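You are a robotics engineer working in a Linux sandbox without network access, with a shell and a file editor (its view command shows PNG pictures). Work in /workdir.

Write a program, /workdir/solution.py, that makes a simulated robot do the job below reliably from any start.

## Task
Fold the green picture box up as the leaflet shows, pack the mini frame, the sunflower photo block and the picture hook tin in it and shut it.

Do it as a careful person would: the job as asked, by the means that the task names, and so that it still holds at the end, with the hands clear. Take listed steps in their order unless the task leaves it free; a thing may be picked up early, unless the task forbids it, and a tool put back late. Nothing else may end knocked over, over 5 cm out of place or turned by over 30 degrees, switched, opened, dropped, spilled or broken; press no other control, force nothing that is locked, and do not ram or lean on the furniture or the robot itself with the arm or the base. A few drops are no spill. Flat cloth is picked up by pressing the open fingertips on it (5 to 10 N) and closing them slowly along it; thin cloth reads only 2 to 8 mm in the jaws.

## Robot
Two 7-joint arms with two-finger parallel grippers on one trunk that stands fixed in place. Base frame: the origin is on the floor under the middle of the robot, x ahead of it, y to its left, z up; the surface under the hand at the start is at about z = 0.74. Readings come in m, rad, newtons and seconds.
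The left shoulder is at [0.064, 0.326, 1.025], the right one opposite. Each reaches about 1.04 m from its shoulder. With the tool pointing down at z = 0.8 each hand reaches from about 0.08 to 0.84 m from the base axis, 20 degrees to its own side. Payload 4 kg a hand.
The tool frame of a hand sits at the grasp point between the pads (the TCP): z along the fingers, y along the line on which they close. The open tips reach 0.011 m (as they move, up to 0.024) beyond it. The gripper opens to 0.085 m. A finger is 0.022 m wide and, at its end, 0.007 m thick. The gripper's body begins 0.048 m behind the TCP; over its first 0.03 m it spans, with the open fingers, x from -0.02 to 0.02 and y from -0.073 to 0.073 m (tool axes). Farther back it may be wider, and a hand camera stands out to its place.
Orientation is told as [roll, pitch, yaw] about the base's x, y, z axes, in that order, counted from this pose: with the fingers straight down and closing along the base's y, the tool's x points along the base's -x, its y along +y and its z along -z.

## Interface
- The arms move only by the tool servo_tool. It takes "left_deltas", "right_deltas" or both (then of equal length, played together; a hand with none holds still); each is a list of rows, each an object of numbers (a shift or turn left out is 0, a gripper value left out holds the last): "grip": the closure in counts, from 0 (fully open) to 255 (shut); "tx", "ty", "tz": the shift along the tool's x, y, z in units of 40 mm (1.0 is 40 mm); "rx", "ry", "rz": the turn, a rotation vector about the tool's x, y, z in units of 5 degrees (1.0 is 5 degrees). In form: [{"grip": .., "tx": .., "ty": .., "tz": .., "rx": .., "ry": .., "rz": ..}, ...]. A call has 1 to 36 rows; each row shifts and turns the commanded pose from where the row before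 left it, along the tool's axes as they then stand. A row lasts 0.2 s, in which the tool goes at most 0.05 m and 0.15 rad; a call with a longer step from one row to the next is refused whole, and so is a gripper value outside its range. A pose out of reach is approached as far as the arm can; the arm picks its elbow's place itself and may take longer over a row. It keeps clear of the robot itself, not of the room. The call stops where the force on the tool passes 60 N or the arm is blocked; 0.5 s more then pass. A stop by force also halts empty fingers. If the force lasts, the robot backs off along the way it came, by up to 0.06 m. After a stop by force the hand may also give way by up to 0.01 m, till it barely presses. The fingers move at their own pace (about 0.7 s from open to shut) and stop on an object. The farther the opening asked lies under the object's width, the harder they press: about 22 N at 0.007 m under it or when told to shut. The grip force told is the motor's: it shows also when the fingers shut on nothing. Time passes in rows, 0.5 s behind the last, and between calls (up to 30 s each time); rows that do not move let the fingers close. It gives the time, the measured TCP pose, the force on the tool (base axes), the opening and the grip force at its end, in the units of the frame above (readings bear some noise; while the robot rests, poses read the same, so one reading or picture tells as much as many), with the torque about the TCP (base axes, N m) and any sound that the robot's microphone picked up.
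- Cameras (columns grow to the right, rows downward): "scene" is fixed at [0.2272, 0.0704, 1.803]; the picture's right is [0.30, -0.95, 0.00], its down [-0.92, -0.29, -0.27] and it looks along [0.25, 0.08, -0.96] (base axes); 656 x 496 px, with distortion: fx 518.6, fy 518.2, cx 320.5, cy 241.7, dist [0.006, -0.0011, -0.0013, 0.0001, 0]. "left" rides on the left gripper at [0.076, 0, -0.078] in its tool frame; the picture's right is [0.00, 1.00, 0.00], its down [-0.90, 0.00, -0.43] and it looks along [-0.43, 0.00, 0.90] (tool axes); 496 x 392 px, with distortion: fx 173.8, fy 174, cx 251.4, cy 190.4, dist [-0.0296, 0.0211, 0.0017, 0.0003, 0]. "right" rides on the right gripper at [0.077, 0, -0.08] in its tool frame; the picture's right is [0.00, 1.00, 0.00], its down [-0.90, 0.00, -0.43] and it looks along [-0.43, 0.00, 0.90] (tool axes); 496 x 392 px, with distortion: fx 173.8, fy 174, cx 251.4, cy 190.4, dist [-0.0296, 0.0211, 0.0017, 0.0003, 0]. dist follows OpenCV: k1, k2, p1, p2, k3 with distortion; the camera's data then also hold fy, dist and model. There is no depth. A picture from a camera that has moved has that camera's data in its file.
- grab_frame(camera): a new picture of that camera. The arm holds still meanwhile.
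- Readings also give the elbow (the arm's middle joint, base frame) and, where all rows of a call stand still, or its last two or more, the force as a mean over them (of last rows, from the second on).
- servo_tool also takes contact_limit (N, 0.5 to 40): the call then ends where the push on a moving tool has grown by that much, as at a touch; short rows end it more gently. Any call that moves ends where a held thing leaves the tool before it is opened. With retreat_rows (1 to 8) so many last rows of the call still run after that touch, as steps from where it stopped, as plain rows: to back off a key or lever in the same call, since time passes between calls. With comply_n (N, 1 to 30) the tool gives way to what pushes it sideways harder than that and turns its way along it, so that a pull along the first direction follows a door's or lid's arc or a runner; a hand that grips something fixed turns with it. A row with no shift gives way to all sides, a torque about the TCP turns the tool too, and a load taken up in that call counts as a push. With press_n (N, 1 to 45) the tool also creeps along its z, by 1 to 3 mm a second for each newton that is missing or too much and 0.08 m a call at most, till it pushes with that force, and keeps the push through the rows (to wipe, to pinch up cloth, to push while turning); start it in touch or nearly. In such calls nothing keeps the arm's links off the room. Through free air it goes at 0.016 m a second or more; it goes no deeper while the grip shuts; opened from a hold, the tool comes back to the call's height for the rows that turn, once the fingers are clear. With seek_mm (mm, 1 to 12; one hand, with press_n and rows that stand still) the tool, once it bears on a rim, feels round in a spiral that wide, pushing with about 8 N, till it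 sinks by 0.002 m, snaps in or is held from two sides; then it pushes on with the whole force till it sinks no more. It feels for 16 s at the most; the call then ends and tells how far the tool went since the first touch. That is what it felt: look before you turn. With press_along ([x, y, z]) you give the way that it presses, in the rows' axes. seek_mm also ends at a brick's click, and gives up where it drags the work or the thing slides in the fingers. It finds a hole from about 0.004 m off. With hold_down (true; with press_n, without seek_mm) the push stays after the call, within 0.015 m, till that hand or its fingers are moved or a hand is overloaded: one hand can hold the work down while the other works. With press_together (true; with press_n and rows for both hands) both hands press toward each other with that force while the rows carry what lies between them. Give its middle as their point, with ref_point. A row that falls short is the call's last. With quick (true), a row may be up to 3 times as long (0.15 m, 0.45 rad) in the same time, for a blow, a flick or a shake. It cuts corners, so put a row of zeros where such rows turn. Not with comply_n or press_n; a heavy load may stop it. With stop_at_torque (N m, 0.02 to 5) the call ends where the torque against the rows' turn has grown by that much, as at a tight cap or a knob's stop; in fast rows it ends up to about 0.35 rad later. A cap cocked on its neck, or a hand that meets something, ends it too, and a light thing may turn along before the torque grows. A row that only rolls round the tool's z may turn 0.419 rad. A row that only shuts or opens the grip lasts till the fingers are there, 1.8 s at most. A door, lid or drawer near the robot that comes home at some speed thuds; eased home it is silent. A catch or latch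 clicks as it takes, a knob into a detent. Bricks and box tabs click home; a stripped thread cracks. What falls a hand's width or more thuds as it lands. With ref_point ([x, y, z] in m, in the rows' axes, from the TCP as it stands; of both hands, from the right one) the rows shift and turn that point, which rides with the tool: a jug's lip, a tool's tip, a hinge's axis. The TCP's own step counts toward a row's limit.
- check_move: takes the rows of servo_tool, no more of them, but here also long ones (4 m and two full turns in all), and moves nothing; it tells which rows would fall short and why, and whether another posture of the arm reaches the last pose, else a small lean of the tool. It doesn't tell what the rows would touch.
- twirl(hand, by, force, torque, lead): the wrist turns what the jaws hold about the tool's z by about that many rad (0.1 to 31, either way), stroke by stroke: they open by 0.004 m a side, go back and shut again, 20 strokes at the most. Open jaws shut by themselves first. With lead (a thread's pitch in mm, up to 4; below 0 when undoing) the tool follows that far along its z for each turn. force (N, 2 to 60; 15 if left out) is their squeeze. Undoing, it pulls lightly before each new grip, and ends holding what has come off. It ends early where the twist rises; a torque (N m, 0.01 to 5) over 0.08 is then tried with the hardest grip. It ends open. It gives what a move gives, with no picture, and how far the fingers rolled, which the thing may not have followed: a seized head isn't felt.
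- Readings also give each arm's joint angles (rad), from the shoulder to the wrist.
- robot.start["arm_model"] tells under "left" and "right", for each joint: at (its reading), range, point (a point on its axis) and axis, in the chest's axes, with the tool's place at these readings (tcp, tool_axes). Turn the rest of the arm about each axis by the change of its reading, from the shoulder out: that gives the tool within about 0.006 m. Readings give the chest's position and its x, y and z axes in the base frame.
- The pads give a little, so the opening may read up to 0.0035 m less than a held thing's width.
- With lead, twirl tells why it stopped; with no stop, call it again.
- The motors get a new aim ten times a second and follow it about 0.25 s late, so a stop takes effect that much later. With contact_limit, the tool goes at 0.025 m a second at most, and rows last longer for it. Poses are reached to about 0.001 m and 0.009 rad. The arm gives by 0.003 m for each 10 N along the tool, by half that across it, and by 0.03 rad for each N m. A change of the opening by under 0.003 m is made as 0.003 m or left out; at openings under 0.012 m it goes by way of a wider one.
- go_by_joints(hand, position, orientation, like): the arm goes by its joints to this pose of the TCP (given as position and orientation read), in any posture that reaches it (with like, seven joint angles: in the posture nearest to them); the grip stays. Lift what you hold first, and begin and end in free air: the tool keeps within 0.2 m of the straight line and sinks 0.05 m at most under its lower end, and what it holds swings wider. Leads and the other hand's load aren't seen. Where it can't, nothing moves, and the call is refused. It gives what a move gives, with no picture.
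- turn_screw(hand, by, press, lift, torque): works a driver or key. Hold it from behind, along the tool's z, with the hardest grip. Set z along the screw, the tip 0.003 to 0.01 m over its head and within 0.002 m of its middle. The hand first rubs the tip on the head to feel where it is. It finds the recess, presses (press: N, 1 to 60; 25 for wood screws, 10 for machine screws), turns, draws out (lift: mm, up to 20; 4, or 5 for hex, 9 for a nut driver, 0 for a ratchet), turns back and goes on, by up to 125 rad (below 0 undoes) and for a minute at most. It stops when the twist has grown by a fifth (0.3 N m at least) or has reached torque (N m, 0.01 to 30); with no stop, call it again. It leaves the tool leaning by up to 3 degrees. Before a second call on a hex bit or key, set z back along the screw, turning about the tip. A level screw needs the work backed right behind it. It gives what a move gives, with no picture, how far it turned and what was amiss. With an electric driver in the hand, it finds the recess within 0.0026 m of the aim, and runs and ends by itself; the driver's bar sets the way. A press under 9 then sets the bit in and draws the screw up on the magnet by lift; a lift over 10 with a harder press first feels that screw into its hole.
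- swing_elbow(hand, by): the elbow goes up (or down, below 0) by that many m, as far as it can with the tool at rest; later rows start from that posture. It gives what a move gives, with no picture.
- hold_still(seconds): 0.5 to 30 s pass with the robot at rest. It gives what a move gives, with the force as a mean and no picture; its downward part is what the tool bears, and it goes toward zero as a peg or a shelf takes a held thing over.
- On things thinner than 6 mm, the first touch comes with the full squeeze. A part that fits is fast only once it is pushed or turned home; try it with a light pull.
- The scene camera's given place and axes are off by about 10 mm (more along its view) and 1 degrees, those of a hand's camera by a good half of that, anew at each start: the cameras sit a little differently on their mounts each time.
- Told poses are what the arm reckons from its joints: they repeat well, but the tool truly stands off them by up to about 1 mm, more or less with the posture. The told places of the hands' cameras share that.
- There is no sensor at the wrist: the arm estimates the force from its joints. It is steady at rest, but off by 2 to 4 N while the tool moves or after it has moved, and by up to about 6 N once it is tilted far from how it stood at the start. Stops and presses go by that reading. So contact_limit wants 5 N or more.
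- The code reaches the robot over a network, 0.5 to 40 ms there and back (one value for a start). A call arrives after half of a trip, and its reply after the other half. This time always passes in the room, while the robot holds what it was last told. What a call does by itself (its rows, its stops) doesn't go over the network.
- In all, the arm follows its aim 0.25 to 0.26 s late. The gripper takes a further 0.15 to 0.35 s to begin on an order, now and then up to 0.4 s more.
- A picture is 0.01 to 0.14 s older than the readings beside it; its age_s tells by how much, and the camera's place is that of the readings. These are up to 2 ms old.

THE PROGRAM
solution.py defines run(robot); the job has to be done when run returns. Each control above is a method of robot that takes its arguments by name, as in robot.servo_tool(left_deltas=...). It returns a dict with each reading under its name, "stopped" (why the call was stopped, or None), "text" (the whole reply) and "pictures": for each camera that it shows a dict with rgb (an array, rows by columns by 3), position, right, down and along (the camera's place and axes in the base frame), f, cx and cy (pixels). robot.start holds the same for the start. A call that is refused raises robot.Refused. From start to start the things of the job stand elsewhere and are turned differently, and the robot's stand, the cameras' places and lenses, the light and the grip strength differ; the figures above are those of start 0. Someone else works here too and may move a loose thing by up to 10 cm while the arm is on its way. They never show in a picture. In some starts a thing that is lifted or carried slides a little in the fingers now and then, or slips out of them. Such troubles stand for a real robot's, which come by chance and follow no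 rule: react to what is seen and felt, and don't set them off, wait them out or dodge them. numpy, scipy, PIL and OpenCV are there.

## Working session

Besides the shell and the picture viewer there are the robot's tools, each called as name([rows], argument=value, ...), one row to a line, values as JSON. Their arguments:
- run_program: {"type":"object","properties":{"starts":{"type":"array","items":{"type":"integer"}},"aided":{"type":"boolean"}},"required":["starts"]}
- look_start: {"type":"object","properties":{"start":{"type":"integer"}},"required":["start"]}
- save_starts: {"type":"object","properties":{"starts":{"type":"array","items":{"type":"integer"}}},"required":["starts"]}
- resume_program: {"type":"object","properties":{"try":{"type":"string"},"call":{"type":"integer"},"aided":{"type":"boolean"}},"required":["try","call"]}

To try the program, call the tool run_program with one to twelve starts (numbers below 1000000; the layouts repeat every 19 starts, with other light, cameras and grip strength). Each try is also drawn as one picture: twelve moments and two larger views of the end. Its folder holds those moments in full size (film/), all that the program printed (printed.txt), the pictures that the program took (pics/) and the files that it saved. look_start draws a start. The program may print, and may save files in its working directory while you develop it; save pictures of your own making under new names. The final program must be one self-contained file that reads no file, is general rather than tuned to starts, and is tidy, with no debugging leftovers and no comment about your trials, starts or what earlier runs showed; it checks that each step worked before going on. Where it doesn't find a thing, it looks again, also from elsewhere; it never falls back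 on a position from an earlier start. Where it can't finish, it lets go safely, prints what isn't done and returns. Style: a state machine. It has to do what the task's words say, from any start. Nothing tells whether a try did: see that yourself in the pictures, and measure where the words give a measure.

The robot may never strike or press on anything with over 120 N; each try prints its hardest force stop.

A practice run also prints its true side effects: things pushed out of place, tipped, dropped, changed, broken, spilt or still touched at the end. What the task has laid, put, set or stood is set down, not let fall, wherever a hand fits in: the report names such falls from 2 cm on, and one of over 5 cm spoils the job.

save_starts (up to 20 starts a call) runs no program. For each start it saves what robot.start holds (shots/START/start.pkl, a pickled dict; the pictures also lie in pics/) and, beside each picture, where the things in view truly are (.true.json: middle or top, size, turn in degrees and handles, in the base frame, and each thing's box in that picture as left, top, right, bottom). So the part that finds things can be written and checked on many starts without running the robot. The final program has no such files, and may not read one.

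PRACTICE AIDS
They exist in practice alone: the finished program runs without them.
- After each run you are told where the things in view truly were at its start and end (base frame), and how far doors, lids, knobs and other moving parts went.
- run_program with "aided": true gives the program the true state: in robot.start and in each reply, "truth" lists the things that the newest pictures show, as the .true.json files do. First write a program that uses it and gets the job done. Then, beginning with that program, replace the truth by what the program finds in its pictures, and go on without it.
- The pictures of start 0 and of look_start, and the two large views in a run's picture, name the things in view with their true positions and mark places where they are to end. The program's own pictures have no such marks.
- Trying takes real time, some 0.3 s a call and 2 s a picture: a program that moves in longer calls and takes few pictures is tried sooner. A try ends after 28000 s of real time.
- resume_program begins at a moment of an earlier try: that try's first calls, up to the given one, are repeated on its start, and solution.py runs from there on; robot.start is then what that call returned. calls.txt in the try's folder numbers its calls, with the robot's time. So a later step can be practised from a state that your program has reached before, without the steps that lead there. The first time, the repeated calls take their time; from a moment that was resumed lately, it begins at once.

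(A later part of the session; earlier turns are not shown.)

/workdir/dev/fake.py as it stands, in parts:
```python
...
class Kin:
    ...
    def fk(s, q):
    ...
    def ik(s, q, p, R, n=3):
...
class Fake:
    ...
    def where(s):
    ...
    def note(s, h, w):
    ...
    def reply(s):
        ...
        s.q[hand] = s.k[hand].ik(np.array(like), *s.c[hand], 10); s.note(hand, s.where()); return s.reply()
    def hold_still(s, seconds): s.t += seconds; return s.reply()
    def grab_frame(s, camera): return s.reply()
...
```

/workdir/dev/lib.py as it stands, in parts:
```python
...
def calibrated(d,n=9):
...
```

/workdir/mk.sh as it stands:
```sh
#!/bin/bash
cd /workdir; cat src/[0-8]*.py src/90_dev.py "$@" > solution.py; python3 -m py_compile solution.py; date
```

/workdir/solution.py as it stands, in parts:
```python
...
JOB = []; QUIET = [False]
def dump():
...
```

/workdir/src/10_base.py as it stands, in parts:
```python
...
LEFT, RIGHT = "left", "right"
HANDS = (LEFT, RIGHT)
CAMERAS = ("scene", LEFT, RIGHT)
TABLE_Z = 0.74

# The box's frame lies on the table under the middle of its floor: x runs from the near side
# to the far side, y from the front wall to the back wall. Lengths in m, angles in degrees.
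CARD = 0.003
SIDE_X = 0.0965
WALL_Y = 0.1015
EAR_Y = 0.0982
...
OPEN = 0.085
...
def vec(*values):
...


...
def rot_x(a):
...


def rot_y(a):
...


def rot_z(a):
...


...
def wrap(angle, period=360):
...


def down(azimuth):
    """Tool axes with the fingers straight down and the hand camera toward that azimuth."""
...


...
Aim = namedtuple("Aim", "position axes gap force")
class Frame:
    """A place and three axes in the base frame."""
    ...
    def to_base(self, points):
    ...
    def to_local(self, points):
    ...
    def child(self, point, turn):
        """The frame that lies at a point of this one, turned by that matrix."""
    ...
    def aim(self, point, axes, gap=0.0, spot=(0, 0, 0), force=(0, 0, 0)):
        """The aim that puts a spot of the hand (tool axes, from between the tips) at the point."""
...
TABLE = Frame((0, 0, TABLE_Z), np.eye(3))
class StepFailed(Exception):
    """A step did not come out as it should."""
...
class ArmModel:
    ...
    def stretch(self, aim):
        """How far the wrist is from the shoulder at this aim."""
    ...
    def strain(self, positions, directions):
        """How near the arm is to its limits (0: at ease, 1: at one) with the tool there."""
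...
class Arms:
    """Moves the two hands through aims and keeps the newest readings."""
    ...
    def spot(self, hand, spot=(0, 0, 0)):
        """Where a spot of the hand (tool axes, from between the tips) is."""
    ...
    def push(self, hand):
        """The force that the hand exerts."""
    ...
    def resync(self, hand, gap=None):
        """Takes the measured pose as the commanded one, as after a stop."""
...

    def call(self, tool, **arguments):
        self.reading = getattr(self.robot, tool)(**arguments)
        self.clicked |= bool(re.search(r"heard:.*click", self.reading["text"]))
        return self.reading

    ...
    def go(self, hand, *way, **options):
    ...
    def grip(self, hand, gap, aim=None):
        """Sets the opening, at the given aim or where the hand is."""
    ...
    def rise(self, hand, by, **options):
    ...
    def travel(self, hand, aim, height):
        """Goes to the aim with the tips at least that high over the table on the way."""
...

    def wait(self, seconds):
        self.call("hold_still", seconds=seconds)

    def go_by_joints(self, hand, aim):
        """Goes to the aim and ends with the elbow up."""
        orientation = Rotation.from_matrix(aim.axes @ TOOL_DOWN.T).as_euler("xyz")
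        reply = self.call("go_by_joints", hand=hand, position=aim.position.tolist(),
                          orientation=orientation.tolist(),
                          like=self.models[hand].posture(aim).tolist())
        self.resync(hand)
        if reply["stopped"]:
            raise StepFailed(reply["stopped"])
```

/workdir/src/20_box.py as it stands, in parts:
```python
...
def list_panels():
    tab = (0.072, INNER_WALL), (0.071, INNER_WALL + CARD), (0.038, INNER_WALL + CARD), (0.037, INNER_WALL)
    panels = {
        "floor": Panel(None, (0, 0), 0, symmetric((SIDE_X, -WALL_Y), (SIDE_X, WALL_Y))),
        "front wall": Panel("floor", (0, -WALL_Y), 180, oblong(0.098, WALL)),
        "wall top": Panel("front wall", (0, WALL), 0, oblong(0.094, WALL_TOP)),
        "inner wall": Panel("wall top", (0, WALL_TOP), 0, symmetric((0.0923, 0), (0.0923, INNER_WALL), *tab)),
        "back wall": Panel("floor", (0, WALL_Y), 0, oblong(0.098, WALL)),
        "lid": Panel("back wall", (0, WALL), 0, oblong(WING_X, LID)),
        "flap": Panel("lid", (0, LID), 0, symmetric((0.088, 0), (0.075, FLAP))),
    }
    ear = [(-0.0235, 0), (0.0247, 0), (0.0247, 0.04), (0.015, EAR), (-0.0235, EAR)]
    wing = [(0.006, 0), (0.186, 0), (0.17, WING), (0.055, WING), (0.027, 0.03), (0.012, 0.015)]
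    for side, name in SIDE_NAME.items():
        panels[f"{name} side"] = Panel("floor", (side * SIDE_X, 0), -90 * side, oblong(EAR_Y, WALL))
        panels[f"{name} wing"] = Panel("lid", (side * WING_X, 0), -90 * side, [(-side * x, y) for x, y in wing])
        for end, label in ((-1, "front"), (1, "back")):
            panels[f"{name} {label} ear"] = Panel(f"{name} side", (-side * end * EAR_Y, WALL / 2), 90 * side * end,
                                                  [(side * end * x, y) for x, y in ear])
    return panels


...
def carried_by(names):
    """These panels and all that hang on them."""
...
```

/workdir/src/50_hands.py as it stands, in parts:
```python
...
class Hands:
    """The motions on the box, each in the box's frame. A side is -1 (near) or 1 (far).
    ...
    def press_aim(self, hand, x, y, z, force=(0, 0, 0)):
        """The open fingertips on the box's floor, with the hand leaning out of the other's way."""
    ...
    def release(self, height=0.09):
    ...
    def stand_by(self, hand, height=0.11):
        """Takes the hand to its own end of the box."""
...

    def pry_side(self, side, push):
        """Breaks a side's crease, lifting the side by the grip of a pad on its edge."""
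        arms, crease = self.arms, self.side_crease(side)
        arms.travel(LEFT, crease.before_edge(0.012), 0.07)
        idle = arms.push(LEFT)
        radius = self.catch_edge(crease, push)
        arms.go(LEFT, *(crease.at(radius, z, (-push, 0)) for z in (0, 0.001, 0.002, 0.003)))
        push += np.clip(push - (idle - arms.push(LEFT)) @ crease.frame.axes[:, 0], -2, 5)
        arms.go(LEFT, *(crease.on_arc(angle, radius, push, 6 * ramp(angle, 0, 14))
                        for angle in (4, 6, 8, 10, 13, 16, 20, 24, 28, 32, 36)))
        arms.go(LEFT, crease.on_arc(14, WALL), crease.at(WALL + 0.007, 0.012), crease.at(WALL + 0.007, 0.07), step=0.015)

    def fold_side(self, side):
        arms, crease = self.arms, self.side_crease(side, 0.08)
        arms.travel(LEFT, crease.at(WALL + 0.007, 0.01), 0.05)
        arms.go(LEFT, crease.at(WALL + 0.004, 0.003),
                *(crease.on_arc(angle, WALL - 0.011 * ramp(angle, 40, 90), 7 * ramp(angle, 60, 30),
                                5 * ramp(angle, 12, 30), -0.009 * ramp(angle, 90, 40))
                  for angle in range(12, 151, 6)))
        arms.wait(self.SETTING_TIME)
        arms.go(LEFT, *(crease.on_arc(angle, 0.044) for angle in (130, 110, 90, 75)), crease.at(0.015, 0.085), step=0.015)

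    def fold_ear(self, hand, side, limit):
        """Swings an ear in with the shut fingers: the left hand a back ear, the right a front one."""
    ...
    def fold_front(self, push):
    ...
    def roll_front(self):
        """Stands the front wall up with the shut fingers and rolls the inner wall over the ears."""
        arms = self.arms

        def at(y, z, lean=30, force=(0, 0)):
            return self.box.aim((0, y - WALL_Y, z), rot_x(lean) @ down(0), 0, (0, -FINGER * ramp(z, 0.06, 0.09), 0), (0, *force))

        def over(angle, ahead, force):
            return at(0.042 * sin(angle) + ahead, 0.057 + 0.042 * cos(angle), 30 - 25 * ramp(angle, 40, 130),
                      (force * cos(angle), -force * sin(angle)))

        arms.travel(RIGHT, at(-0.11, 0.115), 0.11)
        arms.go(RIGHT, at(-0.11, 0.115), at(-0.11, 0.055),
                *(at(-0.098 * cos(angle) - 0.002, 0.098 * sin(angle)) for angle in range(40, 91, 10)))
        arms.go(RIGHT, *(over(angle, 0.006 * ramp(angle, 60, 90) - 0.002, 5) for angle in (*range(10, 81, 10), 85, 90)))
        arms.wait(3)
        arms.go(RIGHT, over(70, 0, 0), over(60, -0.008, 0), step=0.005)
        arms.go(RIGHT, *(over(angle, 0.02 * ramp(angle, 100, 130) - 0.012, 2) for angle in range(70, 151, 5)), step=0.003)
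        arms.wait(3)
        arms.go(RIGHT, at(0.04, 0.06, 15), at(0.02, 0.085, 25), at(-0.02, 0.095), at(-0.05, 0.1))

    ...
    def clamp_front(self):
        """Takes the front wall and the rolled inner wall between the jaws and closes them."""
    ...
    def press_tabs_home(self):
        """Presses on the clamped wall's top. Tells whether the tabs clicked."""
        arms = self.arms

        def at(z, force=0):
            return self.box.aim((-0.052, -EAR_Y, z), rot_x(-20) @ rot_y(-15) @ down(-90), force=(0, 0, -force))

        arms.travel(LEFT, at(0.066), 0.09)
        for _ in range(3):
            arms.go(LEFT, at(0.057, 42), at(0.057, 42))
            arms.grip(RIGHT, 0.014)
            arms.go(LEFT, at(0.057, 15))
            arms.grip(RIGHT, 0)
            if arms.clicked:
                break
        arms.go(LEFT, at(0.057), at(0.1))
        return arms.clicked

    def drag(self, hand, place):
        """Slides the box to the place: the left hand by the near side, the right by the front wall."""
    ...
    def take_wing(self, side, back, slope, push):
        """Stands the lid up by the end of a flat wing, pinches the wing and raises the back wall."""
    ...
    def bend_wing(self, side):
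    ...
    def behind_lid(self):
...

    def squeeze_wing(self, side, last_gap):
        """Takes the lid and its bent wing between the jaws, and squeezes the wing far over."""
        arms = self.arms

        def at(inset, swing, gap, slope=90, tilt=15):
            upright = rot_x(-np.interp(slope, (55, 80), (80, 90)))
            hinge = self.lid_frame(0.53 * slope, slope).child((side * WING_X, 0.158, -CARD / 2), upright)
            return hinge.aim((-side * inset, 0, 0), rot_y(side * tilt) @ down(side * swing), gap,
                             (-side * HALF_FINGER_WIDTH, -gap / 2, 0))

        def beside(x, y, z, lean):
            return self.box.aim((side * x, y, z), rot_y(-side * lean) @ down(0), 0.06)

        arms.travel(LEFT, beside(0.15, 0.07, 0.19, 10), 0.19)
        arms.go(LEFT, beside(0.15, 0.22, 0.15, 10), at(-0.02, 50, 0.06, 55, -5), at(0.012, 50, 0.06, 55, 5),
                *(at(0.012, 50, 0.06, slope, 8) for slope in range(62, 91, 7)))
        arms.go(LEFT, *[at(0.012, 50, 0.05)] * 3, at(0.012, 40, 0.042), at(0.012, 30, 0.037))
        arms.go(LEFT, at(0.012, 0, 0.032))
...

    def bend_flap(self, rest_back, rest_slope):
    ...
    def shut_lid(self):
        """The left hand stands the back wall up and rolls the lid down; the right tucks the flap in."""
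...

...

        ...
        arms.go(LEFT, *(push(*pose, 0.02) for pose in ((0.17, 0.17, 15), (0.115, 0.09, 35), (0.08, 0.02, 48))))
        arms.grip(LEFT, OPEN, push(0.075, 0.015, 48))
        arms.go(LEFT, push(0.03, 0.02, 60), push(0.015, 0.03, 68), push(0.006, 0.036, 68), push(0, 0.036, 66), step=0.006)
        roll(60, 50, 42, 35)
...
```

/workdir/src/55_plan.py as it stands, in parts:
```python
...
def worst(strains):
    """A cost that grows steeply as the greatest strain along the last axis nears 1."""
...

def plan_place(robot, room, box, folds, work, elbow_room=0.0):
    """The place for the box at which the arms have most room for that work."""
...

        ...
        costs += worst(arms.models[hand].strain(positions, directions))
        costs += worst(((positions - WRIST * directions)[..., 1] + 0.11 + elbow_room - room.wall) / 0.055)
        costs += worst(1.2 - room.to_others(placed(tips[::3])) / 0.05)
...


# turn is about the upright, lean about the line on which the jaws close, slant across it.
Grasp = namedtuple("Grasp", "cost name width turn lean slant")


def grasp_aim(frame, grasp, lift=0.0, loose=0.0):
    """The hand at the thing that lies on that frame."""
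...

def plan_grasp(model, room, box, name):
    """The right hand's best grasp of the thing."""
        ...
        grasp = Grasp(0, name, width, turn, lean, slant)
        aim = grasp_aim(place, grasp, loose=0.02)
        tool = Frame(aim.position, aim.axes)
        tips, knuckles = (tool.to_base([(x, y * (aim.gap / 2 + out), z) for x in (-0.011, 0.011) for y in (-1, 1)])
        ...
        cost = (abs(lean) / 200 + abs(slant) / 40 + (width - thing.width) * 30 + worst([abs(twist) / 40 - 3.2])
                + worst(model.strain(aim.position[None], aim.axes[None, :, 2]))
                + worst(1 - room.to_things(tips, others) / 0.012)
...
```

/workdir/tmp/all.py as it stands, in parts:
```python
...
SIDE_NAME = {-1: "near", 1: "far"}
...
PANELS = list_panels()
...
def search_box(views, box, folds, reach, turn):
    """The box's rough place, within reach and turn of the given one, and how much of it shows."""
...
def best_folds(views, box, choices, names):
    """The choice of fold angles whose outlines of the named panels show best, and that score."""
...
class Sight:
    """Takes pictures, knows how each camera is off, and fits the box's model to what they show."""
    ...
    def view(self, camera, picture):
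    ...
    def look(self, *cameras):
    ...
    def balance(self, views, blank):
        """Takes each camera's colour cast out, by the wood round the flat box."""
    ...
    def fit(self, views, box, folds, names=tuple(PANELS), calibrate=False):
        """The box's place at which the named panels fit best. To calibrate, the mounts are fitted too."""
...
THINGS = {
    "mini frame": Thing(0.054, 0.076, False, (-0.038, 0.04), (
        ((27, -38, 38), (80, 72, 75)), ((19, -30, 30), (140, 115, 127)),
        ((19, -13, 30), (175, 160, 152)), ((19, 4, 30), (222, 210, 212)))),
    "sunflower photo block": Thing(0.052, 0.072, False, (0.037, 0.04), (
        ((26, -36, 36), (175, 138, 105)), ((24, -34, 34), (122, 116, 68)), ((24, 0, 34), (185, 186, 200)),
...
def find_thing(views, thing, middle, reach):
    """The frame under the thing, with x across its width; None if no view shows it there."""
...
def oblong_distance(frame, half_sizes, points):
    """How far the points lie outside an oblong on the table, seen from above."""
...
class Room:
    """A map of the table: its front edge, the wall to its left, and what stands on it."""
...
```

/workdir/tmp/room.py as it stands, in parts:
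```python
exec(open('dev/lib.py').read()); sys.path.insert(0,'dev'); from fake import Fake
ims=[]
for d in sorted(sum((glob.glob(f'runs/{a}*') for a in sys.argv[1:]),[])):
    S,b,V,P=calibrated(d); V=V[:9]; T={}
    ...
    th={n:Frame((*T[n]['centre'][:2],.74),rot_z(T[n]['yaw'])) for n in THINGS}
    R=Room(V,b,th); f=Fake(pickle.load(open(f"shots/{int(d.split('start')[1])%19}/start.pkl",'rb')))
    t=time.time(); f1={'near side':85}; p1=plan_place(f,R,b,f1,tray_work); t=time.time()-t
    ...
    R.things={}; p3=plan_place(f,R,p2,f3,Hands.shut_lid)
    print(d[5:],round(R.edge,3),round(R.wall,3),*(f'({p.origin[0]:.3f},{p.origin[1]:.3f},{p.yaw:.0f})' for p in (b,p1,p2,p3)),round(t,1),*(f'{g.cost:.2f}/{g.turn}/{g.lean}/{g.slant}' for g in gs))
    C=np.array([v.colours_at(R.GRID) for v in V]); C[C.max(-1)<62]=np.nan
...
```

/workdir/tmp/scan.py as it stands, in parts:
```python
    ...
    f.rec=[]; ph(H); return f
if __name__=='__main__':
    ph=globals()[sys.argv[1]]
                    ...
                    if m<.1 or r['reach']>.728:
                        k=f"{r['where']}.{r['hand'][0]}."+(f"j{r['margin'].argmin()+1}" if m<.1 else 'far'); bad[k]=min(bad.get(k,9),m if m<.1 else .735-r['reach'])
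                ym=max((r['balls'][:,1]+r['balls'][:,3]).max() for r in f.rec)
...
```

View /workdir/tmp/a.png

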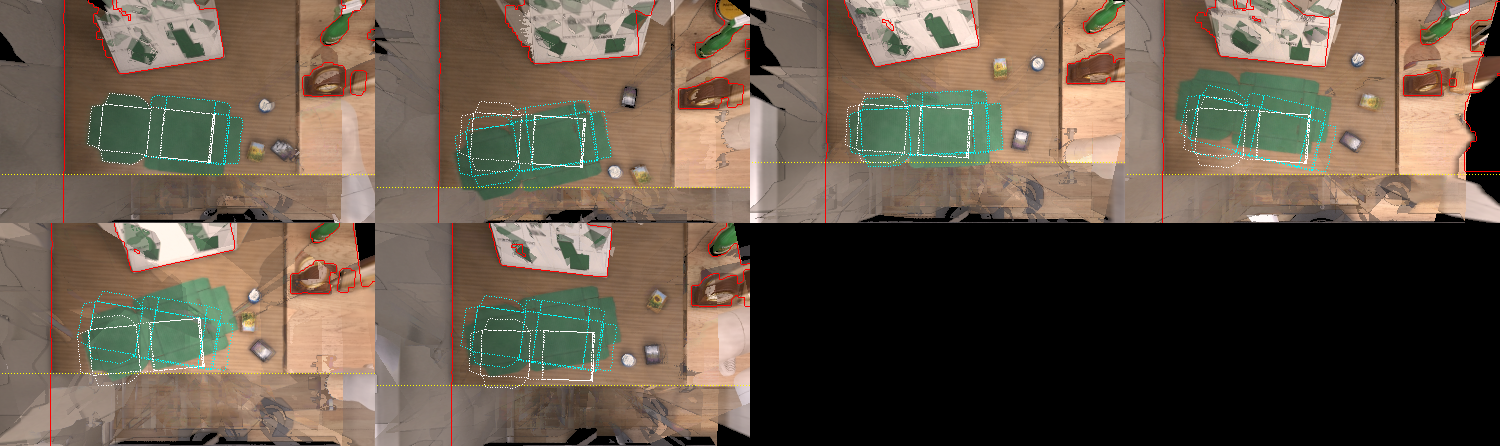

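```bash
cd /workdir && cat > src/60_job.py <<'E'


# ---------------------------------------------------------------- the job

class State(Enum):
    SURVEY = "find the flat box"
    NEAR_SIDE = "fold the near side up"
    PLACE_BLANK = "slide the box within reach of both hands"
    FAR_SIDE = "fold the far side up"
    BACK_EARS = "fold the back ears in"
    FRONT_EARS = "fold the front ears in"
    FRONT_WALL = "fold the front wall up"
    INNER_WALL = "roll the inner wall over and lock its tabs"
    PLACE_TRAY = "make room for the lid"
    NEAR_WING = "raise the back wall and fold the near wing in"
    FAR_WING = "fold the far wing in"
    FLAP = "fold the flap in"
    CHOOSE = "find the things to pack"
    PICK = "pick them up"
    PUT_IN = "lay them in the box"
    PLACE_BOX = "make room for shutting the box"
    SHUT = "shut the lid"
    DONE = "done"


class Job:
    """The state machine. Each state's method checks its own result and names the next state."""

    TRIES = 5
    TABLE_MIDDLE = TABLE.child((0.55, 0.15, 0), np.eye(3))

    def __init__(self, robot):
        self.robot = robot
        self.arms = Arms(robot)
        self.sight = Sight(self.arms)
        self.hands = Hands(self.arms)
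        self.folds = dict.fromkeys(PANELS, 0)
        self.room = None
        self.grasp = None
        self.packed = set()
        self.attempt = 0

    def run(self):
        state, failures = State.SURVEY, Counter()
        while state is not State.DONE:
            step = state, len(self.packed)
            self.attempt = failures[step]
            if self.attempt == self.TRIES:
                return self.give_up(state)
            try:
                state = getattr(self, state.name.lower())()
            except (StepFailed, self.robot.Refused) as trouble:
                print(f"Could not {state.value}: {trouble}")
                failures[step] += 1
                self.let_go()
                if state in (State.PICK, State.PUT_IN):
                    state = State.CHOOSE
        print("The box is folded, packed and shut.")

    def give_up(self, state):
        states = list(State)
        print("Not done: " + "; ".join(step.value for step in states[states.index(state):-1]) + ".")
        print("Not packed: " + (", ".join(name for name in THINGS if name not in self.packed) or "nothing") + ".")

    def let_go(self):
        """Opens both hands and lifts them off the work, the one that holds the box down last."""
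        for hand in sorted(HANDS, key=lambda hand: hand == self.hands.holder):
            try:
                if hand == self.hands.holder:
                    self.hands.release()
                    continue
                self.arms.resync(hand)
                self.arms.grip(hand, min(self.arms.gap(hand) + 0.025, OPEN))
                self.arms.rise(hand, np.clip(TABLE_Z + 0.3 - self.arms.spot(hand)[2], 0, 0.11))
            except (StepFailed, self.robot.Refused) as trouble:
                print(f"The {hand} hand did not come free: {trouble}")

    # ---- looking

    def locate(self, *creases):
        """Finds the box anew, and the angles of these creases. A tuple of creases shares one angle."""
        groups = [crease if isinstance(crease, tuple) else (crease,) for crease in creases]
        unsure = carried_by(sum(groups, ()))
        views = self.sight.look(*CAMERAS)
        box, shown = search_box(views, self.hands.box, self.folds, 0.13, 24)
        if shown < 0.1:
            raise StepFailed("the box is not to be seen")
        box = self.hands.box = self.sight.fit(views, box, self.folds, [name for name in PANELS if name not in unsure])
        for group in groups:
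            choices = [{**self.folds, **dict.fromkeys(group, angle)} for angle in range(0, 121, 2)]
            self.folds, _ = best_folds(views, box, choices, carried_by(group))
        return views

    def expect(self, name, least):
        if self.folds[name] < least:
            raise StepFailed(f"the {name} stands at {self.folds[name]} degrees only")

    def find_things(self, views, names, known):
        """Notes in known where the named things lie. Tells which of them the views show."""
        found = []
        for name in names:
            place = name in known and find_thing(views, THINGS[name], known[name].origin, 0.11)
            place = place or find_thing(views, THINGS[name], TABLE.to_base((0.58, -0.02, 0)), 0.36)
            if place:
                known[name] = place
                found.append(name)
        return found

    # ---- common moves

    def park(self, hand, shift=0):
        """Takes the hand high up to its own side, elbow up. Each shift gives another point of view."""
        x, y = (0.38, 0.38) if hand == LEFT else (0.42, -0.22)
        self.arms.go_by_joints(hand, TABLE.aim((x + 0.09 * (shift % 3), y - 0.1 * (shift % 2), 0.32), down(-90), OPEN))

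    def hold(self, hand, x, y, force, *creases):
        """Holds the box down at that place of its floor, with the box located under the hold."""
        for _ in range(3):
            self.hands.release()
            meant = self.hands.box
            self.hands.hold(hand, x, y, force)
            self.locate(*creases)
            if np.linalg.norm(self.hands.box.origin - meant.origin) < 0.012:
                return
        raise StepFailed("the box does not stay in its place")

    def make_room(self, hand, work):
        """Slides the box to where that work is best done."""
        views = self.locate()
        self.find_things(views[::2], THINGS.keys() - self.packed, self.room.things)
        box = self.hands.box
        place = plan_place(self.robot, self.room, box, self.folds, work)
        if np.linalg.norm(place.origin - box.origin) > 0.005 or abs(place.yaw - box.yaw) > 1:
            self.hands.drag(hand, place)

    # ---- the tray

    def survey(self):
        for hand in (RIGHT, LEFT):
            self.park(hand, self.attempt)
        views = self.sight.look(*CAMERAS)
        blank, shown = search_box(views, self.TABLE_MIDDLE, {}, 0.28, 60)
        if shown < 0.2:
            raise StepFailed("the box is not to be seen")
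        above = TABLE.child((min(blank.origin[0] - 0.03, 0.53), blank.origin[1], 0), np.eye(3))
        for hand, y, z, lean, azimuth in ((LEFT, 0, 0.18, -15, 90), (LEFT, 0.08, 0.1, 0, 0), (LEFT, 0.18, 0.2, 0, -90),
                                          (RIGHT, -0.14, 0.2, 5, -90), (RIGHT, -0.1, 0.1, 15, 0), (RIGHT, -0.12, 0.18, 15, 90)):
            self.arms.travel(hand, above.aim((0, y, z), rot_x(lean) @ down(azimuth), OPEN), 0.1)
            views += self.sight.look(hand)
        later, _ = search_box(views[-1:] + self.sight.look("scene"), blank, {}, 0.13, 24)
        if np.linalg.norm(later.origin - blank.origin) > 0.015:
            raise StepFailed("the box was moved meanwhile")
        self.hands.box = self.sight.fit(views, blank, {}, calibrate=True)
        views, things = self.sight.balance(views, self.hands.box), {}
        self.find_things(views[:3:2], THINGS, things)
        self.room = Room(views, self.hands.box, things)
        return State.NEAR_SIDE

    def side(self, side):
        name = f"{SIDE_NAME[side]} side"
        self.hold(RIGHT, 0.04 if side < 0 else -0.018, -0.03, (5 * side, 0, -42), name)
        if self.folds[name] < 12:
            self.hands.pry_side(side, 14 + self.attempt)
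            self.locate(name)
            self.expect(name, 12)
        self.hands.fold_side(side)
        self.locate(name)
        self.expect(name, 74)

    def near_side(self):
        self.side(-1)
        return State.PLACE_BLANK

    def place_blank(self):
        self.hands.release()
        self.hands.stand_by(RIGHT)
        self.make_room(LEFT, tray_work)
        return State.FAR_SIDE

    def far_side(self):
        self.hands.stand_by(LEFT)
        self.side(1)
        return State.BACK_EARS

    def ears(self, hand, end, limit, least):
        for side in (1, -1):
            name = f"{SIDE_NAME[side]} {end} ear"
            for further in (0, 4, 8):
                if self.folds[name] < least:
                    self.hands.fold_ear(hand, side, limit + further)
                    self.hands.stand_by(hand)
                    self.folds[name] = 88
                    self.locate(f"{SIDE_NAME[side]} side", name)
            self.expect(name, least - 8)

    def back_ears(self):
        if not self.hands.holder:
            self.hands.stand_by(LEFT)
            self.hold(RIGHT, 0, -0.03, (0, 0, -42))
        self.ears(LEFT, "back", 163, 84)
        return State.FRONT_EARS

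    def hold_from_behind(self):
        if self.hands.holder != LEFT:
            self.hands.release()
            self.hands.stand_by(RIGHT)
            self.hold(LEFT, 0, 0.05, (0, 0, -42), "front wall", "wall top", "inner wall")

    def front_ears(self):
        self.hold_from_behind()
        self.ears(RIGHT, "front", 154, 76)
        return State.FRONT_WALL

    def front_wall(self):
        self.hold_from_behind()
        self.hands.fold_front(6 + self.attempt)
        self.locate("front wall")
        self.expect("front wall", 28)
        return State.INNER_WALL

    def inner_wall(self):
        self.hold_from_behind()
        self.hands.roll_front()
        self.hands.clamp_front()
        if not 0.007 < self.arms.gap(RIGHT) < 0.013:
            raise StepFailed("the inner wall does not lie against the front wall")
        self.hands.release()
        self.hands.press_tabs_home()
        if not self.arms.clicked:
            raise StepFailed("the tabs did not click")
        self.folds.update(dict.fromkeys(("front wall", "wall top", "inner wall", "near front ear", "far front ear"), 90))
        return State.PLACE_TRAY

    def place_tray(self):
        for hand in HANDS:
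            self.hands.stand_by(hand)
        self.locate("near side", "far side")
        self.make_room(RIGHT, lid_work)
        return State.NEAR_WING

    # ---- the lid

    def lid_rest(self):
        return self.folds["back wall"], self.folds["back wall"] + self.folds["lid"]

    def hold_tray(self, name):
        if not self.hands.holder:
            self.arms.travel(LEFT, self.hands.behind_lid(), 0.29)
            self.hold(RIGHT, 0, -0.01, (0, 0, -30), ("back wall", "lid"), "lid", name)

    def check_lid(self, name, angle):
        self.folds.update({"back wall": 34, "lid": 34, name: angle})
        self.locate(("back wall", "lid"), "lid", name)

    def wing(self, side):
        name = f"{SIDE_NAME[side]} wing"
        self.hold_tray(name)
        if self.folds[name] < 48:
            self.hands.take_wing(side, *self.lid_rest(), 7 + self.attempt)
            self.hands.bend_wing(side)
        for gap in (0.014, 0.011, 0.008):
            if self.folds[name] < 87:
                self.hands.squeeze_wing(side, gap)
                self.check_lid(name, 92)
        self.expect(name, 80)

    def near_wing(self):
        self.wing(-1)
        return State.FAR_WING

    def far_wing(self):
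        self.wing(1)
        return State.FLAP

    def flap(self):
        self.hold_tray("flap")
        self.hands.bend_flap(*self.lid_rest())
        self.check_lid("flap", 55)
        self.expect("flap", 42)
        self.hands.release()
        self.hands.stand_by(RIGHT)
        self.park(LEFT)
        return State.CHOOSE

    # ---- packing

    def choose(self):
        """Finds the things that are still to pack, and takes one inside the box first."""
        self.arms.rise(RIGHT, max(TABLE_Z + 0.2 - self.arms.spot(RIGHT)[2], 0))
        self.park(RIGHT, self.attempt)
        found = self.find_things(self.locate(), [name for name in THINGS if name not in self.packed], self.room.things)
        if not found:
            raise StepFailed("none of them is to be seen")
        box = self.hands.box
        grasps = [plan_grasp(self.arms.models[RIGHT], self.room, box, name) for name in found]
        self.grasp = min(grasps, key=lambda grasp: round(grasp.cost) - self.lies_in_box(grasp.name))
        return State.PICK

    def lies_in_box(self, name):
        return oblong_distance(self.hands.box, (SIDE_X, WALL_Y), self.room.things[name].origin) < -0.02

    def pick(self):
        arms, name = self.arms, self.grasp.name
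        for _ in range(4):
            meant = self.room.things[name]
            self.grasp = plan_grasp(arms.models[RIGHT], self.room, self.hands.box, name)
            arms.travel(RIGHT, grasp_aim(meant, self.grasp, 0.06, 0.03), 0.15)
            if not self.find_things(self.sight.look(RIGHT), [name], self.room.things):
                raise StepFailed(f"the {name} is no longer there")
            place = self.room.things[name]
            if THINGS[name].round:
                place.axes = meant.axes
            if np.linalg.norm(place.origin - meant.origin) < 0.01 and abs(wrap(place.yaw - meant.yaw)) < 10:
                break
        if (arms.go(RIGHT, grasp_aim(place, self.grasp, 0.02, 0.02))
                or arms.go(RIGHT, grasp_aim(place, self.grasp, 0, 0.02), contact_limit=10)):
            raise StepFailed(f"a finger met something beside the {name}")
        arms.grip(RIGHT, self.grasp.width - 0.009)
        self.expect_held()
        return State.PUT_IN

    def expect_held(self):
        if abs(self.arms.gap(RIGHT) - self.grasp.width) > 0.005:
            raise StepFailed(f"the {self.grasp.name} is not in the jaws")

    def put_in(self):
        arms, grasp, thing = self.arms, self.grasp._replace(slant=0), THINGS[self.grasp.name]

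        def at(lift, ahead=0.0):
            yaws = (90 - grasp.turn, 270 - grasp.turn) if thing.round else (0, 180)
            berths = [self.hands.box.child((thing.berth[0], thing.berth[1] - ahead, CARD), rot_z(yaw)) for yaw in yaws]
            return min((grasp_aim(berth, grasp, lift, -0.009) for berth in berths), key=arms.models[RIGHT].stretch)

        arms.travel(RIGHT, at(0.068), 0.07)
        self.expect_held()
        self.locate()
        arms.go(RIGHT, at(0.068), at(0.02))
        self.expect_held()
        arms.go(RIGHT, at(-0.001), contact_limit=10)
        self.expect_held()
        arms.grip(RIGHT, min(grasp.width + 0.008, OPEN))
        arms.travel(RIGHT, self.hands.box.aim((0, 0.03, 0.14), rot_x(10) @ down(-90), OPEN), 0.1)
        seen = self.find_things(self.sight.look(RIGHT), self.packed | {grasp.name}, self.room.things)
        self.packed = set(filter(self.lies_in_box, seen))
        if grasp.name not in self.packed:
            raise StepFailed(f"the {grasp.name} is not to be seen in the box")
        return State.PLACE_BOX if len(self.packed) == len(THINGS) else State.CHOOSE

    # ---- shutting

    def place_box(self):
        self.hands.stand_by(RIGHT)
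        self.make_room(RIGHT, Hands.shut_lid)
        return State.SHUT

    def shut(self):
        self.locate()
        self.hands.shut_lid()
        self.folds.update(dict.fromkeys(carried_by(["back wall"]), 90))
        self.locate("lid")
        self.expect("lid", 84)
        for hand in HANDS:
            self.arms.rise(hand, 0.08)
        return State.DONE


def run(robot):
    Job(robot).run()
E
python3 - <<'E'
s=open('/workdir/src/50_hands.py').read()
s=s.replace('''        """Presses on the clamped wall's top. Tells whether the tabs clicked."""''','''        """Presses on the clamped wall's top till the tabs click, and lets the wall go."""''')
s=s.replace('''        arms.go(LEFT, at(0.057), at(0.1))
        return arms.clicked
''','''        arms.go(LEFT, at(0.057), at(0.1))
        arms.grip(RIGHT, 0.03)
''')
s=s.replace('''        arms.grip(LEFT, OPEN, push(0.075, 0.015, 48))
''','''        arms.raise_elbow(LEFT)
        arms.grip(LEFT, OPEN, push(0.075, 0.015, 48))
''')
open('/workdir/src/50_hands.py','w').write(s)
s=open('/workdir/src/10_base.py').read()
s=s.replace('''    def go_by_joints(self, hand, aim):''','''    def raise_elbow(self, hand):
        self.call("swing_elbow", hand=hand, by=0.15)
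        self.resync(hand)

    def go_by_joints(self, hand, aim):''')
open('/workdir/src/10_base.py','w').write(s)
s=open('/workdir/src/55_plan.py').read()
s=s.replace('''    def wait(self, seconds):
        pass
''','''    def call(self, tool, **arguments):
        pass
''').replace(", elbow_room=0.0","").replace(" + elbow_room","")
open('/workdir/src/55_plan.py','w').write(s)
s=open('/workdir/dev/fake.py').read()
s=s.replace('''    def hold_still(s''','''    def swing_elbow(s, hand, by):
        k = s.k[hand]; q = s.q[hand]
        for _ in range(100):
            _, _, J, P = k.fk(q); n = np.linalg.svd(J)[2][-1]*.03
            c = max((k.ik(q+d, *s.c[hand], 2) for d in (n, -n)), key=lambda x: k.fk(x)[3][3,2])
            if k.fk(c)[3][3,2] <= P[3,2]: break
            q = c
        s.q[hand] = q; s.note(hand, s.where()); return s.reply()
    def hold_still(s''')
open('/workdir/dev/fake.py','w').write(s)
E
cat > dev/dryjob.py <<'E'
# plays the whole Job on the fake robot; vision replaced by the expected outcome
exec(open('dev/lib.py').read()); sys.path.insert(0,'dev'); from fake import Fake
REST={'pry_side':('%s side',20),'fold_side':('%s side',85),'squeeze_wing':('%s wing',92)}
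def dry(d):
    S,b,V,P=calibrated(d); T={}
    for f in glob.glob(f"shots/{int(d.split('start')[1])%19}/pics/*.true.json"): T.update({t['name']:t for t in json.load(open(f))['things']})
    th={n:Frame((*T[n]['centre'][:2],.74),rot_z(T[n]['yaw'])) for n in THINGS}
    f=Fake(pickle.load(open(f"shots/{int(d.split('start')[1])%19}/start.pkl",'rb'))); f.lines=False; j=Job(f); places=[]
    def survey():
        for h in (RIGHT,LEFT): j.park(h)
        j.hands.box=b; j.room=Room(V[:9],b,th); f.wall=j.room.wall
        above = TABLE.child((min(b.origin[0] - 0.03, 0.53), b.origin[1], 0), np.eye(3))
        for hand, y, z, lean, az in ((LEFT, 0, 0.18, -15, 90), (LEFT, 0.08, 0.1, 0, 0), (LEFT, 0.18, 0.2, 0, -90),(RIGHT, -0.14, 0.2, 5, -90), (RIGHT, -0.1, 0.1, 15, 0), (RIGHT, -0.12, 0.18, 15, 90)):
            j.arms.travel(hand, above.aim((0, y, z), rot_x(lean) @ down(az), OPEN), 0.1)
        return State.NEAR_SIDE
    def locate(*c):
        p=j.hands.box; k=f'({p.origin[0]:.3f},{p.origin[1]:.3f},{p.yaw:.0f})'
        if k not in places: places.append(k)
        for n in c:
            if 'side' in n and sys._getframe(1).f_code.co_name!='hold': j.folds[n]=85
        return []
    j.survey=survey; j.locate=locate; j.expect=lambda *a:0; j.expect_held=lambda:0; j.sight.look=lambda *a:[]; j.find_things=lambda v,n,k:list(n); j.arms.clicked=True
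    pi=j.put_in
    def put_in(): j.room.things[j.grasp.name]=j.hands.box; return pi()
    j.put_in=put_in; g=j.arms.gap; j.arms.gap=lambda h: max(g(h),.009) if h==RIGHT else g(h)
    j.run(); bad={}
    for r in f.rec:
        m=r['margin'].min(); k=f"{r['where']}.{r['hand'][0]}."; B=r['balls']; w=f.wall-(B[:,1]+B[:,3]).max()
        for c,kk,v in ((m<.1,f"j{r['margin'].argmin()+1}",m),(r['reach']>.728,'far',.735-r['reach']),(r['arms']<-.004,'arms',r['arms']),(w<.025,'wall',w),(r['err']>.004,'err',-r['err'])):
            if c: bad[k+kk]=min(bad.get(k+kk,9),v)
    print(d[5:],f'{j.room.edge:.2f} {f.wall:.2f}',*places,f'{f.t:.0f}s',' '.join(f'{k}={v:.3f}' for k,v in bad.items()),flush=True)
    return f
if __name__=='__main__':
    for d in sorted(sum((glob.glob(f'runs/{a}*') for a in sys.argv[1:]),[])): dry(d)
E
time python3 dev/dryjob.py 053 2>&1 | grep -v "^The box"
```

```text
053_start1 0.35 0.64 (0.507,0.149,-6) 570s roll_front<inner_wall.r.arms=-0.007 press_tabs_home<inner_wall.l.arms=-0.010 press_tabs_home<inner_wall.r.arms=-0.009 stand_by<place_tray.l.arms=-0.016
053_start2 0.30 0.64 (0.461,0.179,14) (0.485,0.179,8) (0.485,0.164,-4) (0.485,0.149,-10) 592s roll_front<inner_wall.r.arms=-0.006 press_tabs_home<inner_wall.l.arms=-0.010 press_tabs_home<inner_wall.r.arms=-0.009 stand_by<place_tray.l.arms=-0.016
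053_start3 0.40 0.60 (0.533,0.105,3) (0.521,0.120,-3) (0.533,0.090,-3) 588s roll_front<inner_wall.r.arms=-0.006 press_tabs_home<inner_wall.l.arms=-0.010 press_tabs_home<inner_wall.r.arms=-0.009 stand_by<place_tray.l.arms=-0.016 bend_wing-1<wing-1.l.j6=0.047
053_start4 0.35 0.75 (0.597,0.295,-7) (0.501,0.280,-13) (0.501,0.265,-4) (0.501,0.250,-7) 599s roll_front<inner_wall.r.arms=-0.009 press_tabs_home<inner_wall.l.arms=-0.010 press_tabs_home<inner_wall.r.arms=-0.009 stand_by<place_tray.l.arms=-0.016 put_in.r.j4=0.000 put_in.r.far=-0.072 put_in.r.err=-1.094 choose.r.j4=0.000 choose.r.far=-0.021 choose.r.err=-0.412 put_in.r.j2=0.000 put_in.r.j5=0.000 stand_by<place_box.r.j4=0.000 stand_by<place_box.r.far=-0.004 stand_by<place_box.r.err=-0.104
053_start5 0.45 0.70 (0.647,0.175,17) (0.587,0.190,-10) (0.563,0.190,5) (0.575,0.190,2) 591s stand_by<place_blank.r.far=0.006 hold<hold.r.far=0.006 roll_front<inner_wall.r.arms=-0.008 press_tabs_home<inner_wall.l.arms=-0.010 press_tabs_home<inner_wall.r.arms=-0.009 stand_by<place_tray.l.arms=-0.016 bend_wing-1<wing-1.l.j6=0.000 put_in.r.far=-0.058 put_in.r.j4=0.000 put_in.r.err=-0.578 choose.r.j4=0.000 choose.r.far=-0.009 choose.r.err=-0.206
053_start6 0.40 0.59 (0.627,0.140,10) (0.579,0.155,-8) (0.519,0.125,-2) (0.531,0.095,-2) 600s roll_front<inner_wall.r.arms=-0.007 press_tabs_home<inner_wall.l.arms=-0.010 press_tabs_home<inner_wall.r.arms=-0.009 stand_by<place_tray.l.arms=-0.016 bend_wing-1<wing-1.l.j6=0.037
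real	0m46.556s
user	0m44.512s
sys	0m1.555s
```

```bash
cd /workdir && python3 - <<'E'
s=open('/workdir/src/50_hands.py').read()
s=s.replace("(-0.052, -EAR_Y, z), rot_x(-20) @ rot_y(-15)","(-0.058, -EAR_Y, z), rot_x(-20) @ rot_y(-18)")
s=s.replace('''        arms.go(LEFT, at(0.057), at(0.1))
''','''        arms.go(LEFT, at(0.057), at(0.09), self.press_aim(LEFT, -0.03, 0.04, 0.11))
''')
open('/workdir/src/50_hands.py','w').write(s)
s=open('/workdir/src/55_plan.py').read()
s=s.replace('''def plan_grasp(model''','''def berth_aim(model, box, grasp, lift=0.0):
    """The hand with the thing over its berth, the way round that is easier to reach."""
    thing = THINGS[grasp.name]
    yaws = (90 - grasp.turn, 270 - grasp.turn) if thing.round else (0, 180)
    aims = [grasp_aim(box.child((*thing.berth, CARD), rot_z(yaw)), grasp._replace(slant=0), lift, -SQUEEZE) for yaw in yaws]
    return min(aims, key=lambda aim: model.stretch(aim) - 0.001 * aim.axes[1, 0])


def plan_grasp(model''')
s=s.replace('''Grasp = namedtuple("Grasp", "cost name width turn lean slant")
''','''Grasp = namedtuple("Grasp", "cost name width turn lean slant")
SQUEEZE = 0.009
''')
s=s.replace('''        aim = grasp_aim(place, grasp, loose=0.02)
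''','''        aim, berth = grasp_aim(place, grasp, loose=0.02), berth_aim(model, box, grasp)
''').replace("worst(model.strain(aim.position[None], aim.axes[None, :, 2]))","worst(model.strain(vec(aim.position, berth.position), vec(aim.axes, berth.axes)[..., 2]))")
open('/workdir/src/55_plan.py','w').write(s)
s=open('/workdir/src/60_job.py').read()
a=s.index("        arms, grasp, thing = self.arms, self.grasp._replace"); b=s.index("        arms.travel(RIGHT, at(0.068), 0.07)")
s=s[:a]+'''        arms, grasp = self.arms, self.grasp

        def at(lift):
            return berth_aim(arms.models[RIGHT], self.hands.box, grasp, lift)

'''+s[b:]
s=s.replace("self.grasp.width - 0.009","self.grasp.width - SQUEEZE").replace("aim((0, 0.03, 0.14), rot_x(10) @ down(-90), OPEN), 0.1)","aim((0, -0.05, 0.1), rot_x(20) @ down(90), OPEN), 0.08)")
open('/workdir/src/60_job.py','w').write(s)
E
cat > src/90_dev.py <<'E'

# ======================= development harness
import pickle, time, sys, traceback
np.set_printoptions(precision=4, suppress=True, linewidth=200)
TN = {'near side':'left side','far side':'right side','near front ear':'left front ear','far front ear':'right front ear','near back ear':'left back ear','far back ear':'right back ear','front wall':'front wall','wall top':'wall top','inner wall':'inner wall','back wall':'back wall','lid':'lid','near wing':'left lid wing','far wing':'right lid wing','flap':'lid flap'}
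SH = {'left side':'Ns','right side':'Fs','left front ear':'NF','right front ear':'FF','left back ear':'NB','right back ear':'FB','front wall':'fw','wall top':'wt','inner wall':'iw','back wall':'bw','lid':'lid','left lid wing':'Nw','right lid wing':'Fw','lid flap':'fl'}
TRUTH = {}; NOW = {}; LOG = []; PICS = []; LINES = []; LOCS = []; JOB = []; NCALL = [0]; CHEAT = [False]; STATES = []
def say(o): LINES.append(o)
def note(rep):
    NOW.clear()
    for t in rep.get('truth', []) or []:
        n = t['name'].replace('green picture box', 'box').replace('box ', ''); TRUTH[n] = NOW[n] = t
def truebox():
    b = TRUTH['box']; c = np.array(b['centre']); ys = []
    for n, a in (('left side',180),('right side',0),('front wall',-90),('back wall',90)):
        if n in NOW:
            d = np.array(NOW[n]['pivot'])-c; ys.append((np.degrees(np.arctan2(d[1], d[0]))-a-b['yaw']+180) % 360-180)
    return Frame((c[0], c[1], 0.74), rot_z(b['yaw']+np.clip(np.mean(ys+[0]),-.5,.5)))
LAST = {}
def changed(k, v, tol=0.9):
    if np.abs(np.array(LAST.get(k, 0))-v).max() > tol: LAST[k] = v; return True
def tstate():
    o = ''
    if 'box' in NOW and changed('box', np.r_[np.array(NOW['box']['centre'])*1000, NOW['box']['yaw'], NOW['box']['tilt']]): b = NOW['box']; o += f"box={b['centre'][0]:.3f},{b['centre'][1]:.3f},{b['centre'][2]:.3f},{b['yaw']:.0f},{b['tilt']} "
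    return o + ' '.join(f"{k}={NOW[n]['now']:.0f}" for n, k in SH.items() if n in NOW and changed(k, NOW[n]['now']))
_call = Arms.call; _locate = Job.locate
def where():
    f = sys._getframe(2); names = []
    while f:
        if type(f.f_locals.get('self')).__name__ in ('Job', 'Hands') or f.f_code.co_name == 'experiment': names.append(f'{f.f_code.co_name}:{f.f_lineno}')
        f = f.f_back
    return names[0] if names else ''
def call(self, tool, **a):
    NCALL[0] += 1; rep = _call(self, tool, **a); note(rep)
    o = f"{NCALL[0]} {rep['t']:.0f}s {where()} " + tstate()
    for h in HANDS:
        if h+'_deltas' in a or a.get('hand') == h:
            B = truebox() if 'box' in TRUTH else (JOB[0].hands.box or TABLE)
            p = B.to_local(self.spot(h))*1000; F = B.axes.T @ self.push(h)
            o += f" |{h[0]} {p[0]:.1f},{p[1]:.1f},{p[2]:.1f} F{F[0]:.0f},{F[1]:.0f},{F[2]:.0f} g{self.gap(h)*1000:.1f}"
    say(o)
    for l in rep['text'].split('\n'):
        if not l.startswith(('t:', 'left_', 'right_', 'chest', 'left joints', 'right joints', 'truth')): say(f"   >> {l[:230]} {rep['left_joint angles'] if 'left hand' in l else ''} {rep['right_joint angles'] if 'right hand' in l else ''}")
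    LOG.append((NCALL[0], {k: v for k, v in rep.items() if k != 'pictures'}, dict(self.commanded), a, where()))
    return rep
def picture(self, cam):
    rep = self.robot.grab_frame(camera=cam); note(rep); NCALL[0] += 1; t = tstate()
    if t: say(f"{NCALL[0]} pic {cam} {t}")
    PICS.append((NCALL[0], cam, where(), rep['pictures'][cam], dict(NOW), {k: v for k, v in self.reading.items() if k not in ('pictures','text','truth')}))
    return rep['pictures'][cam]
def fr(b): return b and (b.origin, b.axes)
def locate(self, *creases):
    before = fr(self.hands.box), dict(self.folds); n = len(PICS)
    views = _locate(self, *creases); b = self.hands.box
    names = list(dict.fromkeys(sum((c if isinstance(c, tuple) else (c,) for c in creases), ())))
    o = f"{NCALL[0]} LOC {b.origin[0]:.4f},{b.origin[1]:.4f},{b.yaw:.1f}"; tb = None; tf = {}
    if 'box' in TRUTH:
        tb = truebox(); e = tb.to_local(b.origin)*1000; o += f" err {e[0]:.1f},{e[1]:.1f},{b.yaw-tb.yaw:.1f}"; tf = {k: TRUTH[v]['now'] for k, v in TN.items() if v in TRUTH}
    say(o + ''.join(f" {SH[TN[k]]}={self.folds[k]:.0f}" + (f"/{tf[k]:.0f}" if k in tf else '') for k in names))
    LOCS.append(dict(call=NCALL[0], pics=(n, len(PICS)), before=before, creases=creases, after=(fr(b), dict(self.folds)), true=(fr(tb), tf)))
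    if CHEAT[0] and tb:
        self.folds.update({k: tf[k] for k in names if k in tf})
        if np.linalg.norm(e) > 3 or abs(b.yaw-tb.yaw) > 1: self.hands.box = tb
    return views
Arms.call = call; Arms.picture = picture; Job.locate = locate
def snapshot(j):
    return dict(box=fr(j.hands.box), folds=dict(j.folds), holder=j.hands.holder, packed=set(j.packed), mounts=dict(j.sight.mounts), balances={k: v.copy() for k, v in j.sight.balances.items()}, clicked=j.arms.clicked,
                aims={h: tuple(a) for h, a in j.arms.aims.items()}, commanded=dict(j.arms.commanded), room=j.room and dict(j.room.__dict__, things={k: fr(v) for k, v in j.room.things.items()}))
def wrap_state(st):
    inner = getattr(Job, st.name.lower())
    def outer(job):
        if st in STOP: return State.DONE
        if SKIP and st is not SKIP[0]: return SKIP[0]
        SKIP.clear(); say(f'== {st.name} try {job.attempt} after call {NCALL[0]}'); STATES.append((st.name, NCALL[0], snapshot(job)))
        try: return inner(job)
        except Exception as e: say(f'!! {e}'); raise
    setattr(Job, st.name.lower(), outer)
STOP = []; SKIP = []
for _s in list(State)[:-1]: wrap_state(_s)
def restore(j, s):
    j.hands.box = Frame(*s['box']); j.folds = s['folds']; j.hands.holder = s['holder']; j.packed = s['packed']; j.sight.mounts = s['mounts']; j.sight.balances = s['balances']; j.arms.clicked = s['clicked']
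    j.arms.aims = {h: Aim(*a) for h, a in s['aims'].items()}; j.arms.commanded = s['commanded']
    j.room = Room.__new__(Room); j.room.__dict__.update(s['room']); j.room.things = {k: Frame(*v) for k, v in s['room']['things'].items()}
def experiment(j): j.run()
RESUME = None
def run(robot):
    note(robot.start); j = Job(robot); JOB.append(j)
    if RESUME:
        import base64, zlib
        name, NCALL[0], s = pickle.loads(zlib.decompress(base64.b64decode(RESUME))); restore(j, s); SKIP.append(State[name])
    try: experiment(j)
    except Exception: print(traceback.format_exc()[-900:])
    finally:
        for n, v in (('log', LOG), ('pics', PICS), ('locs', LOCS), ('states', STATES)): pickle.dump(v, open(n+'.pkl', 'wb'))
        open('trace.txt', 'w').write('\n'.join(LINES)+'\n')
        print('final', ' '.join(f"{k}={TRUTH[n]['now']:.0f}" for n, k in SH.items() if n in TRUTH))
E
cat > dev/res.py <<'E'
# res.py RUN STATE [k] : writes tmp/resume.py with the job's state before that state's k-th entry
import sys,glob,pickle,base64,zlib
d=glob.glob(f'runs/{sys.argv[1]}')[0]; S=[s for s in pickle.load(open(d+'/states.pkl','rb')) if s[0]==sys.argv[2]][int((sys.argv[3:] or [0])[0])]
r=S[2]['room']; r['distances']=r['distances'].clip(-.02,.1).round(3).astype('float16')
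open('tmp/resume.py','w').write(f'\nRESUME = {base64.b64encode(zlib.compress(pickle.dumps(S)))!r}\n'); print(d,'call',S[1])
E
echo "CHEAT[0] = True" > dev/cheat.py
python3 dev/dryjob.py 053_start4 053_start5 2>&1 | grep -v "^The box"; ./mk.sh dev/cheat.py; df -h /workdir | tail -1
```

```text
053_start4 0.35 0.75 (0.597,0.295,-7) (0.501,0.280,-13) (0.501,0.265,-4) (0.501,0.250,-7) 587s roll_front<inner_wall.r.arms=-0.009
053_start5 0.45 0.70 (0.647,0.175,17) (0.587,0.190,-10) (0.563,0.190,5) (0.575,0.190,2) 587s stand_by<place_blank.r.far=0.006 hold<hold.r.far=0.006 roll_front<inner_wall.r.arms=-0.008 bend_wing-1<wing-1.l.j6=0.000 bend_wing-1<wing-1.l.err=-0.008
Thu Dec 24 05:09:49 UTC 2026
/dev/vda        252G  1.9G   80G   3% /
```

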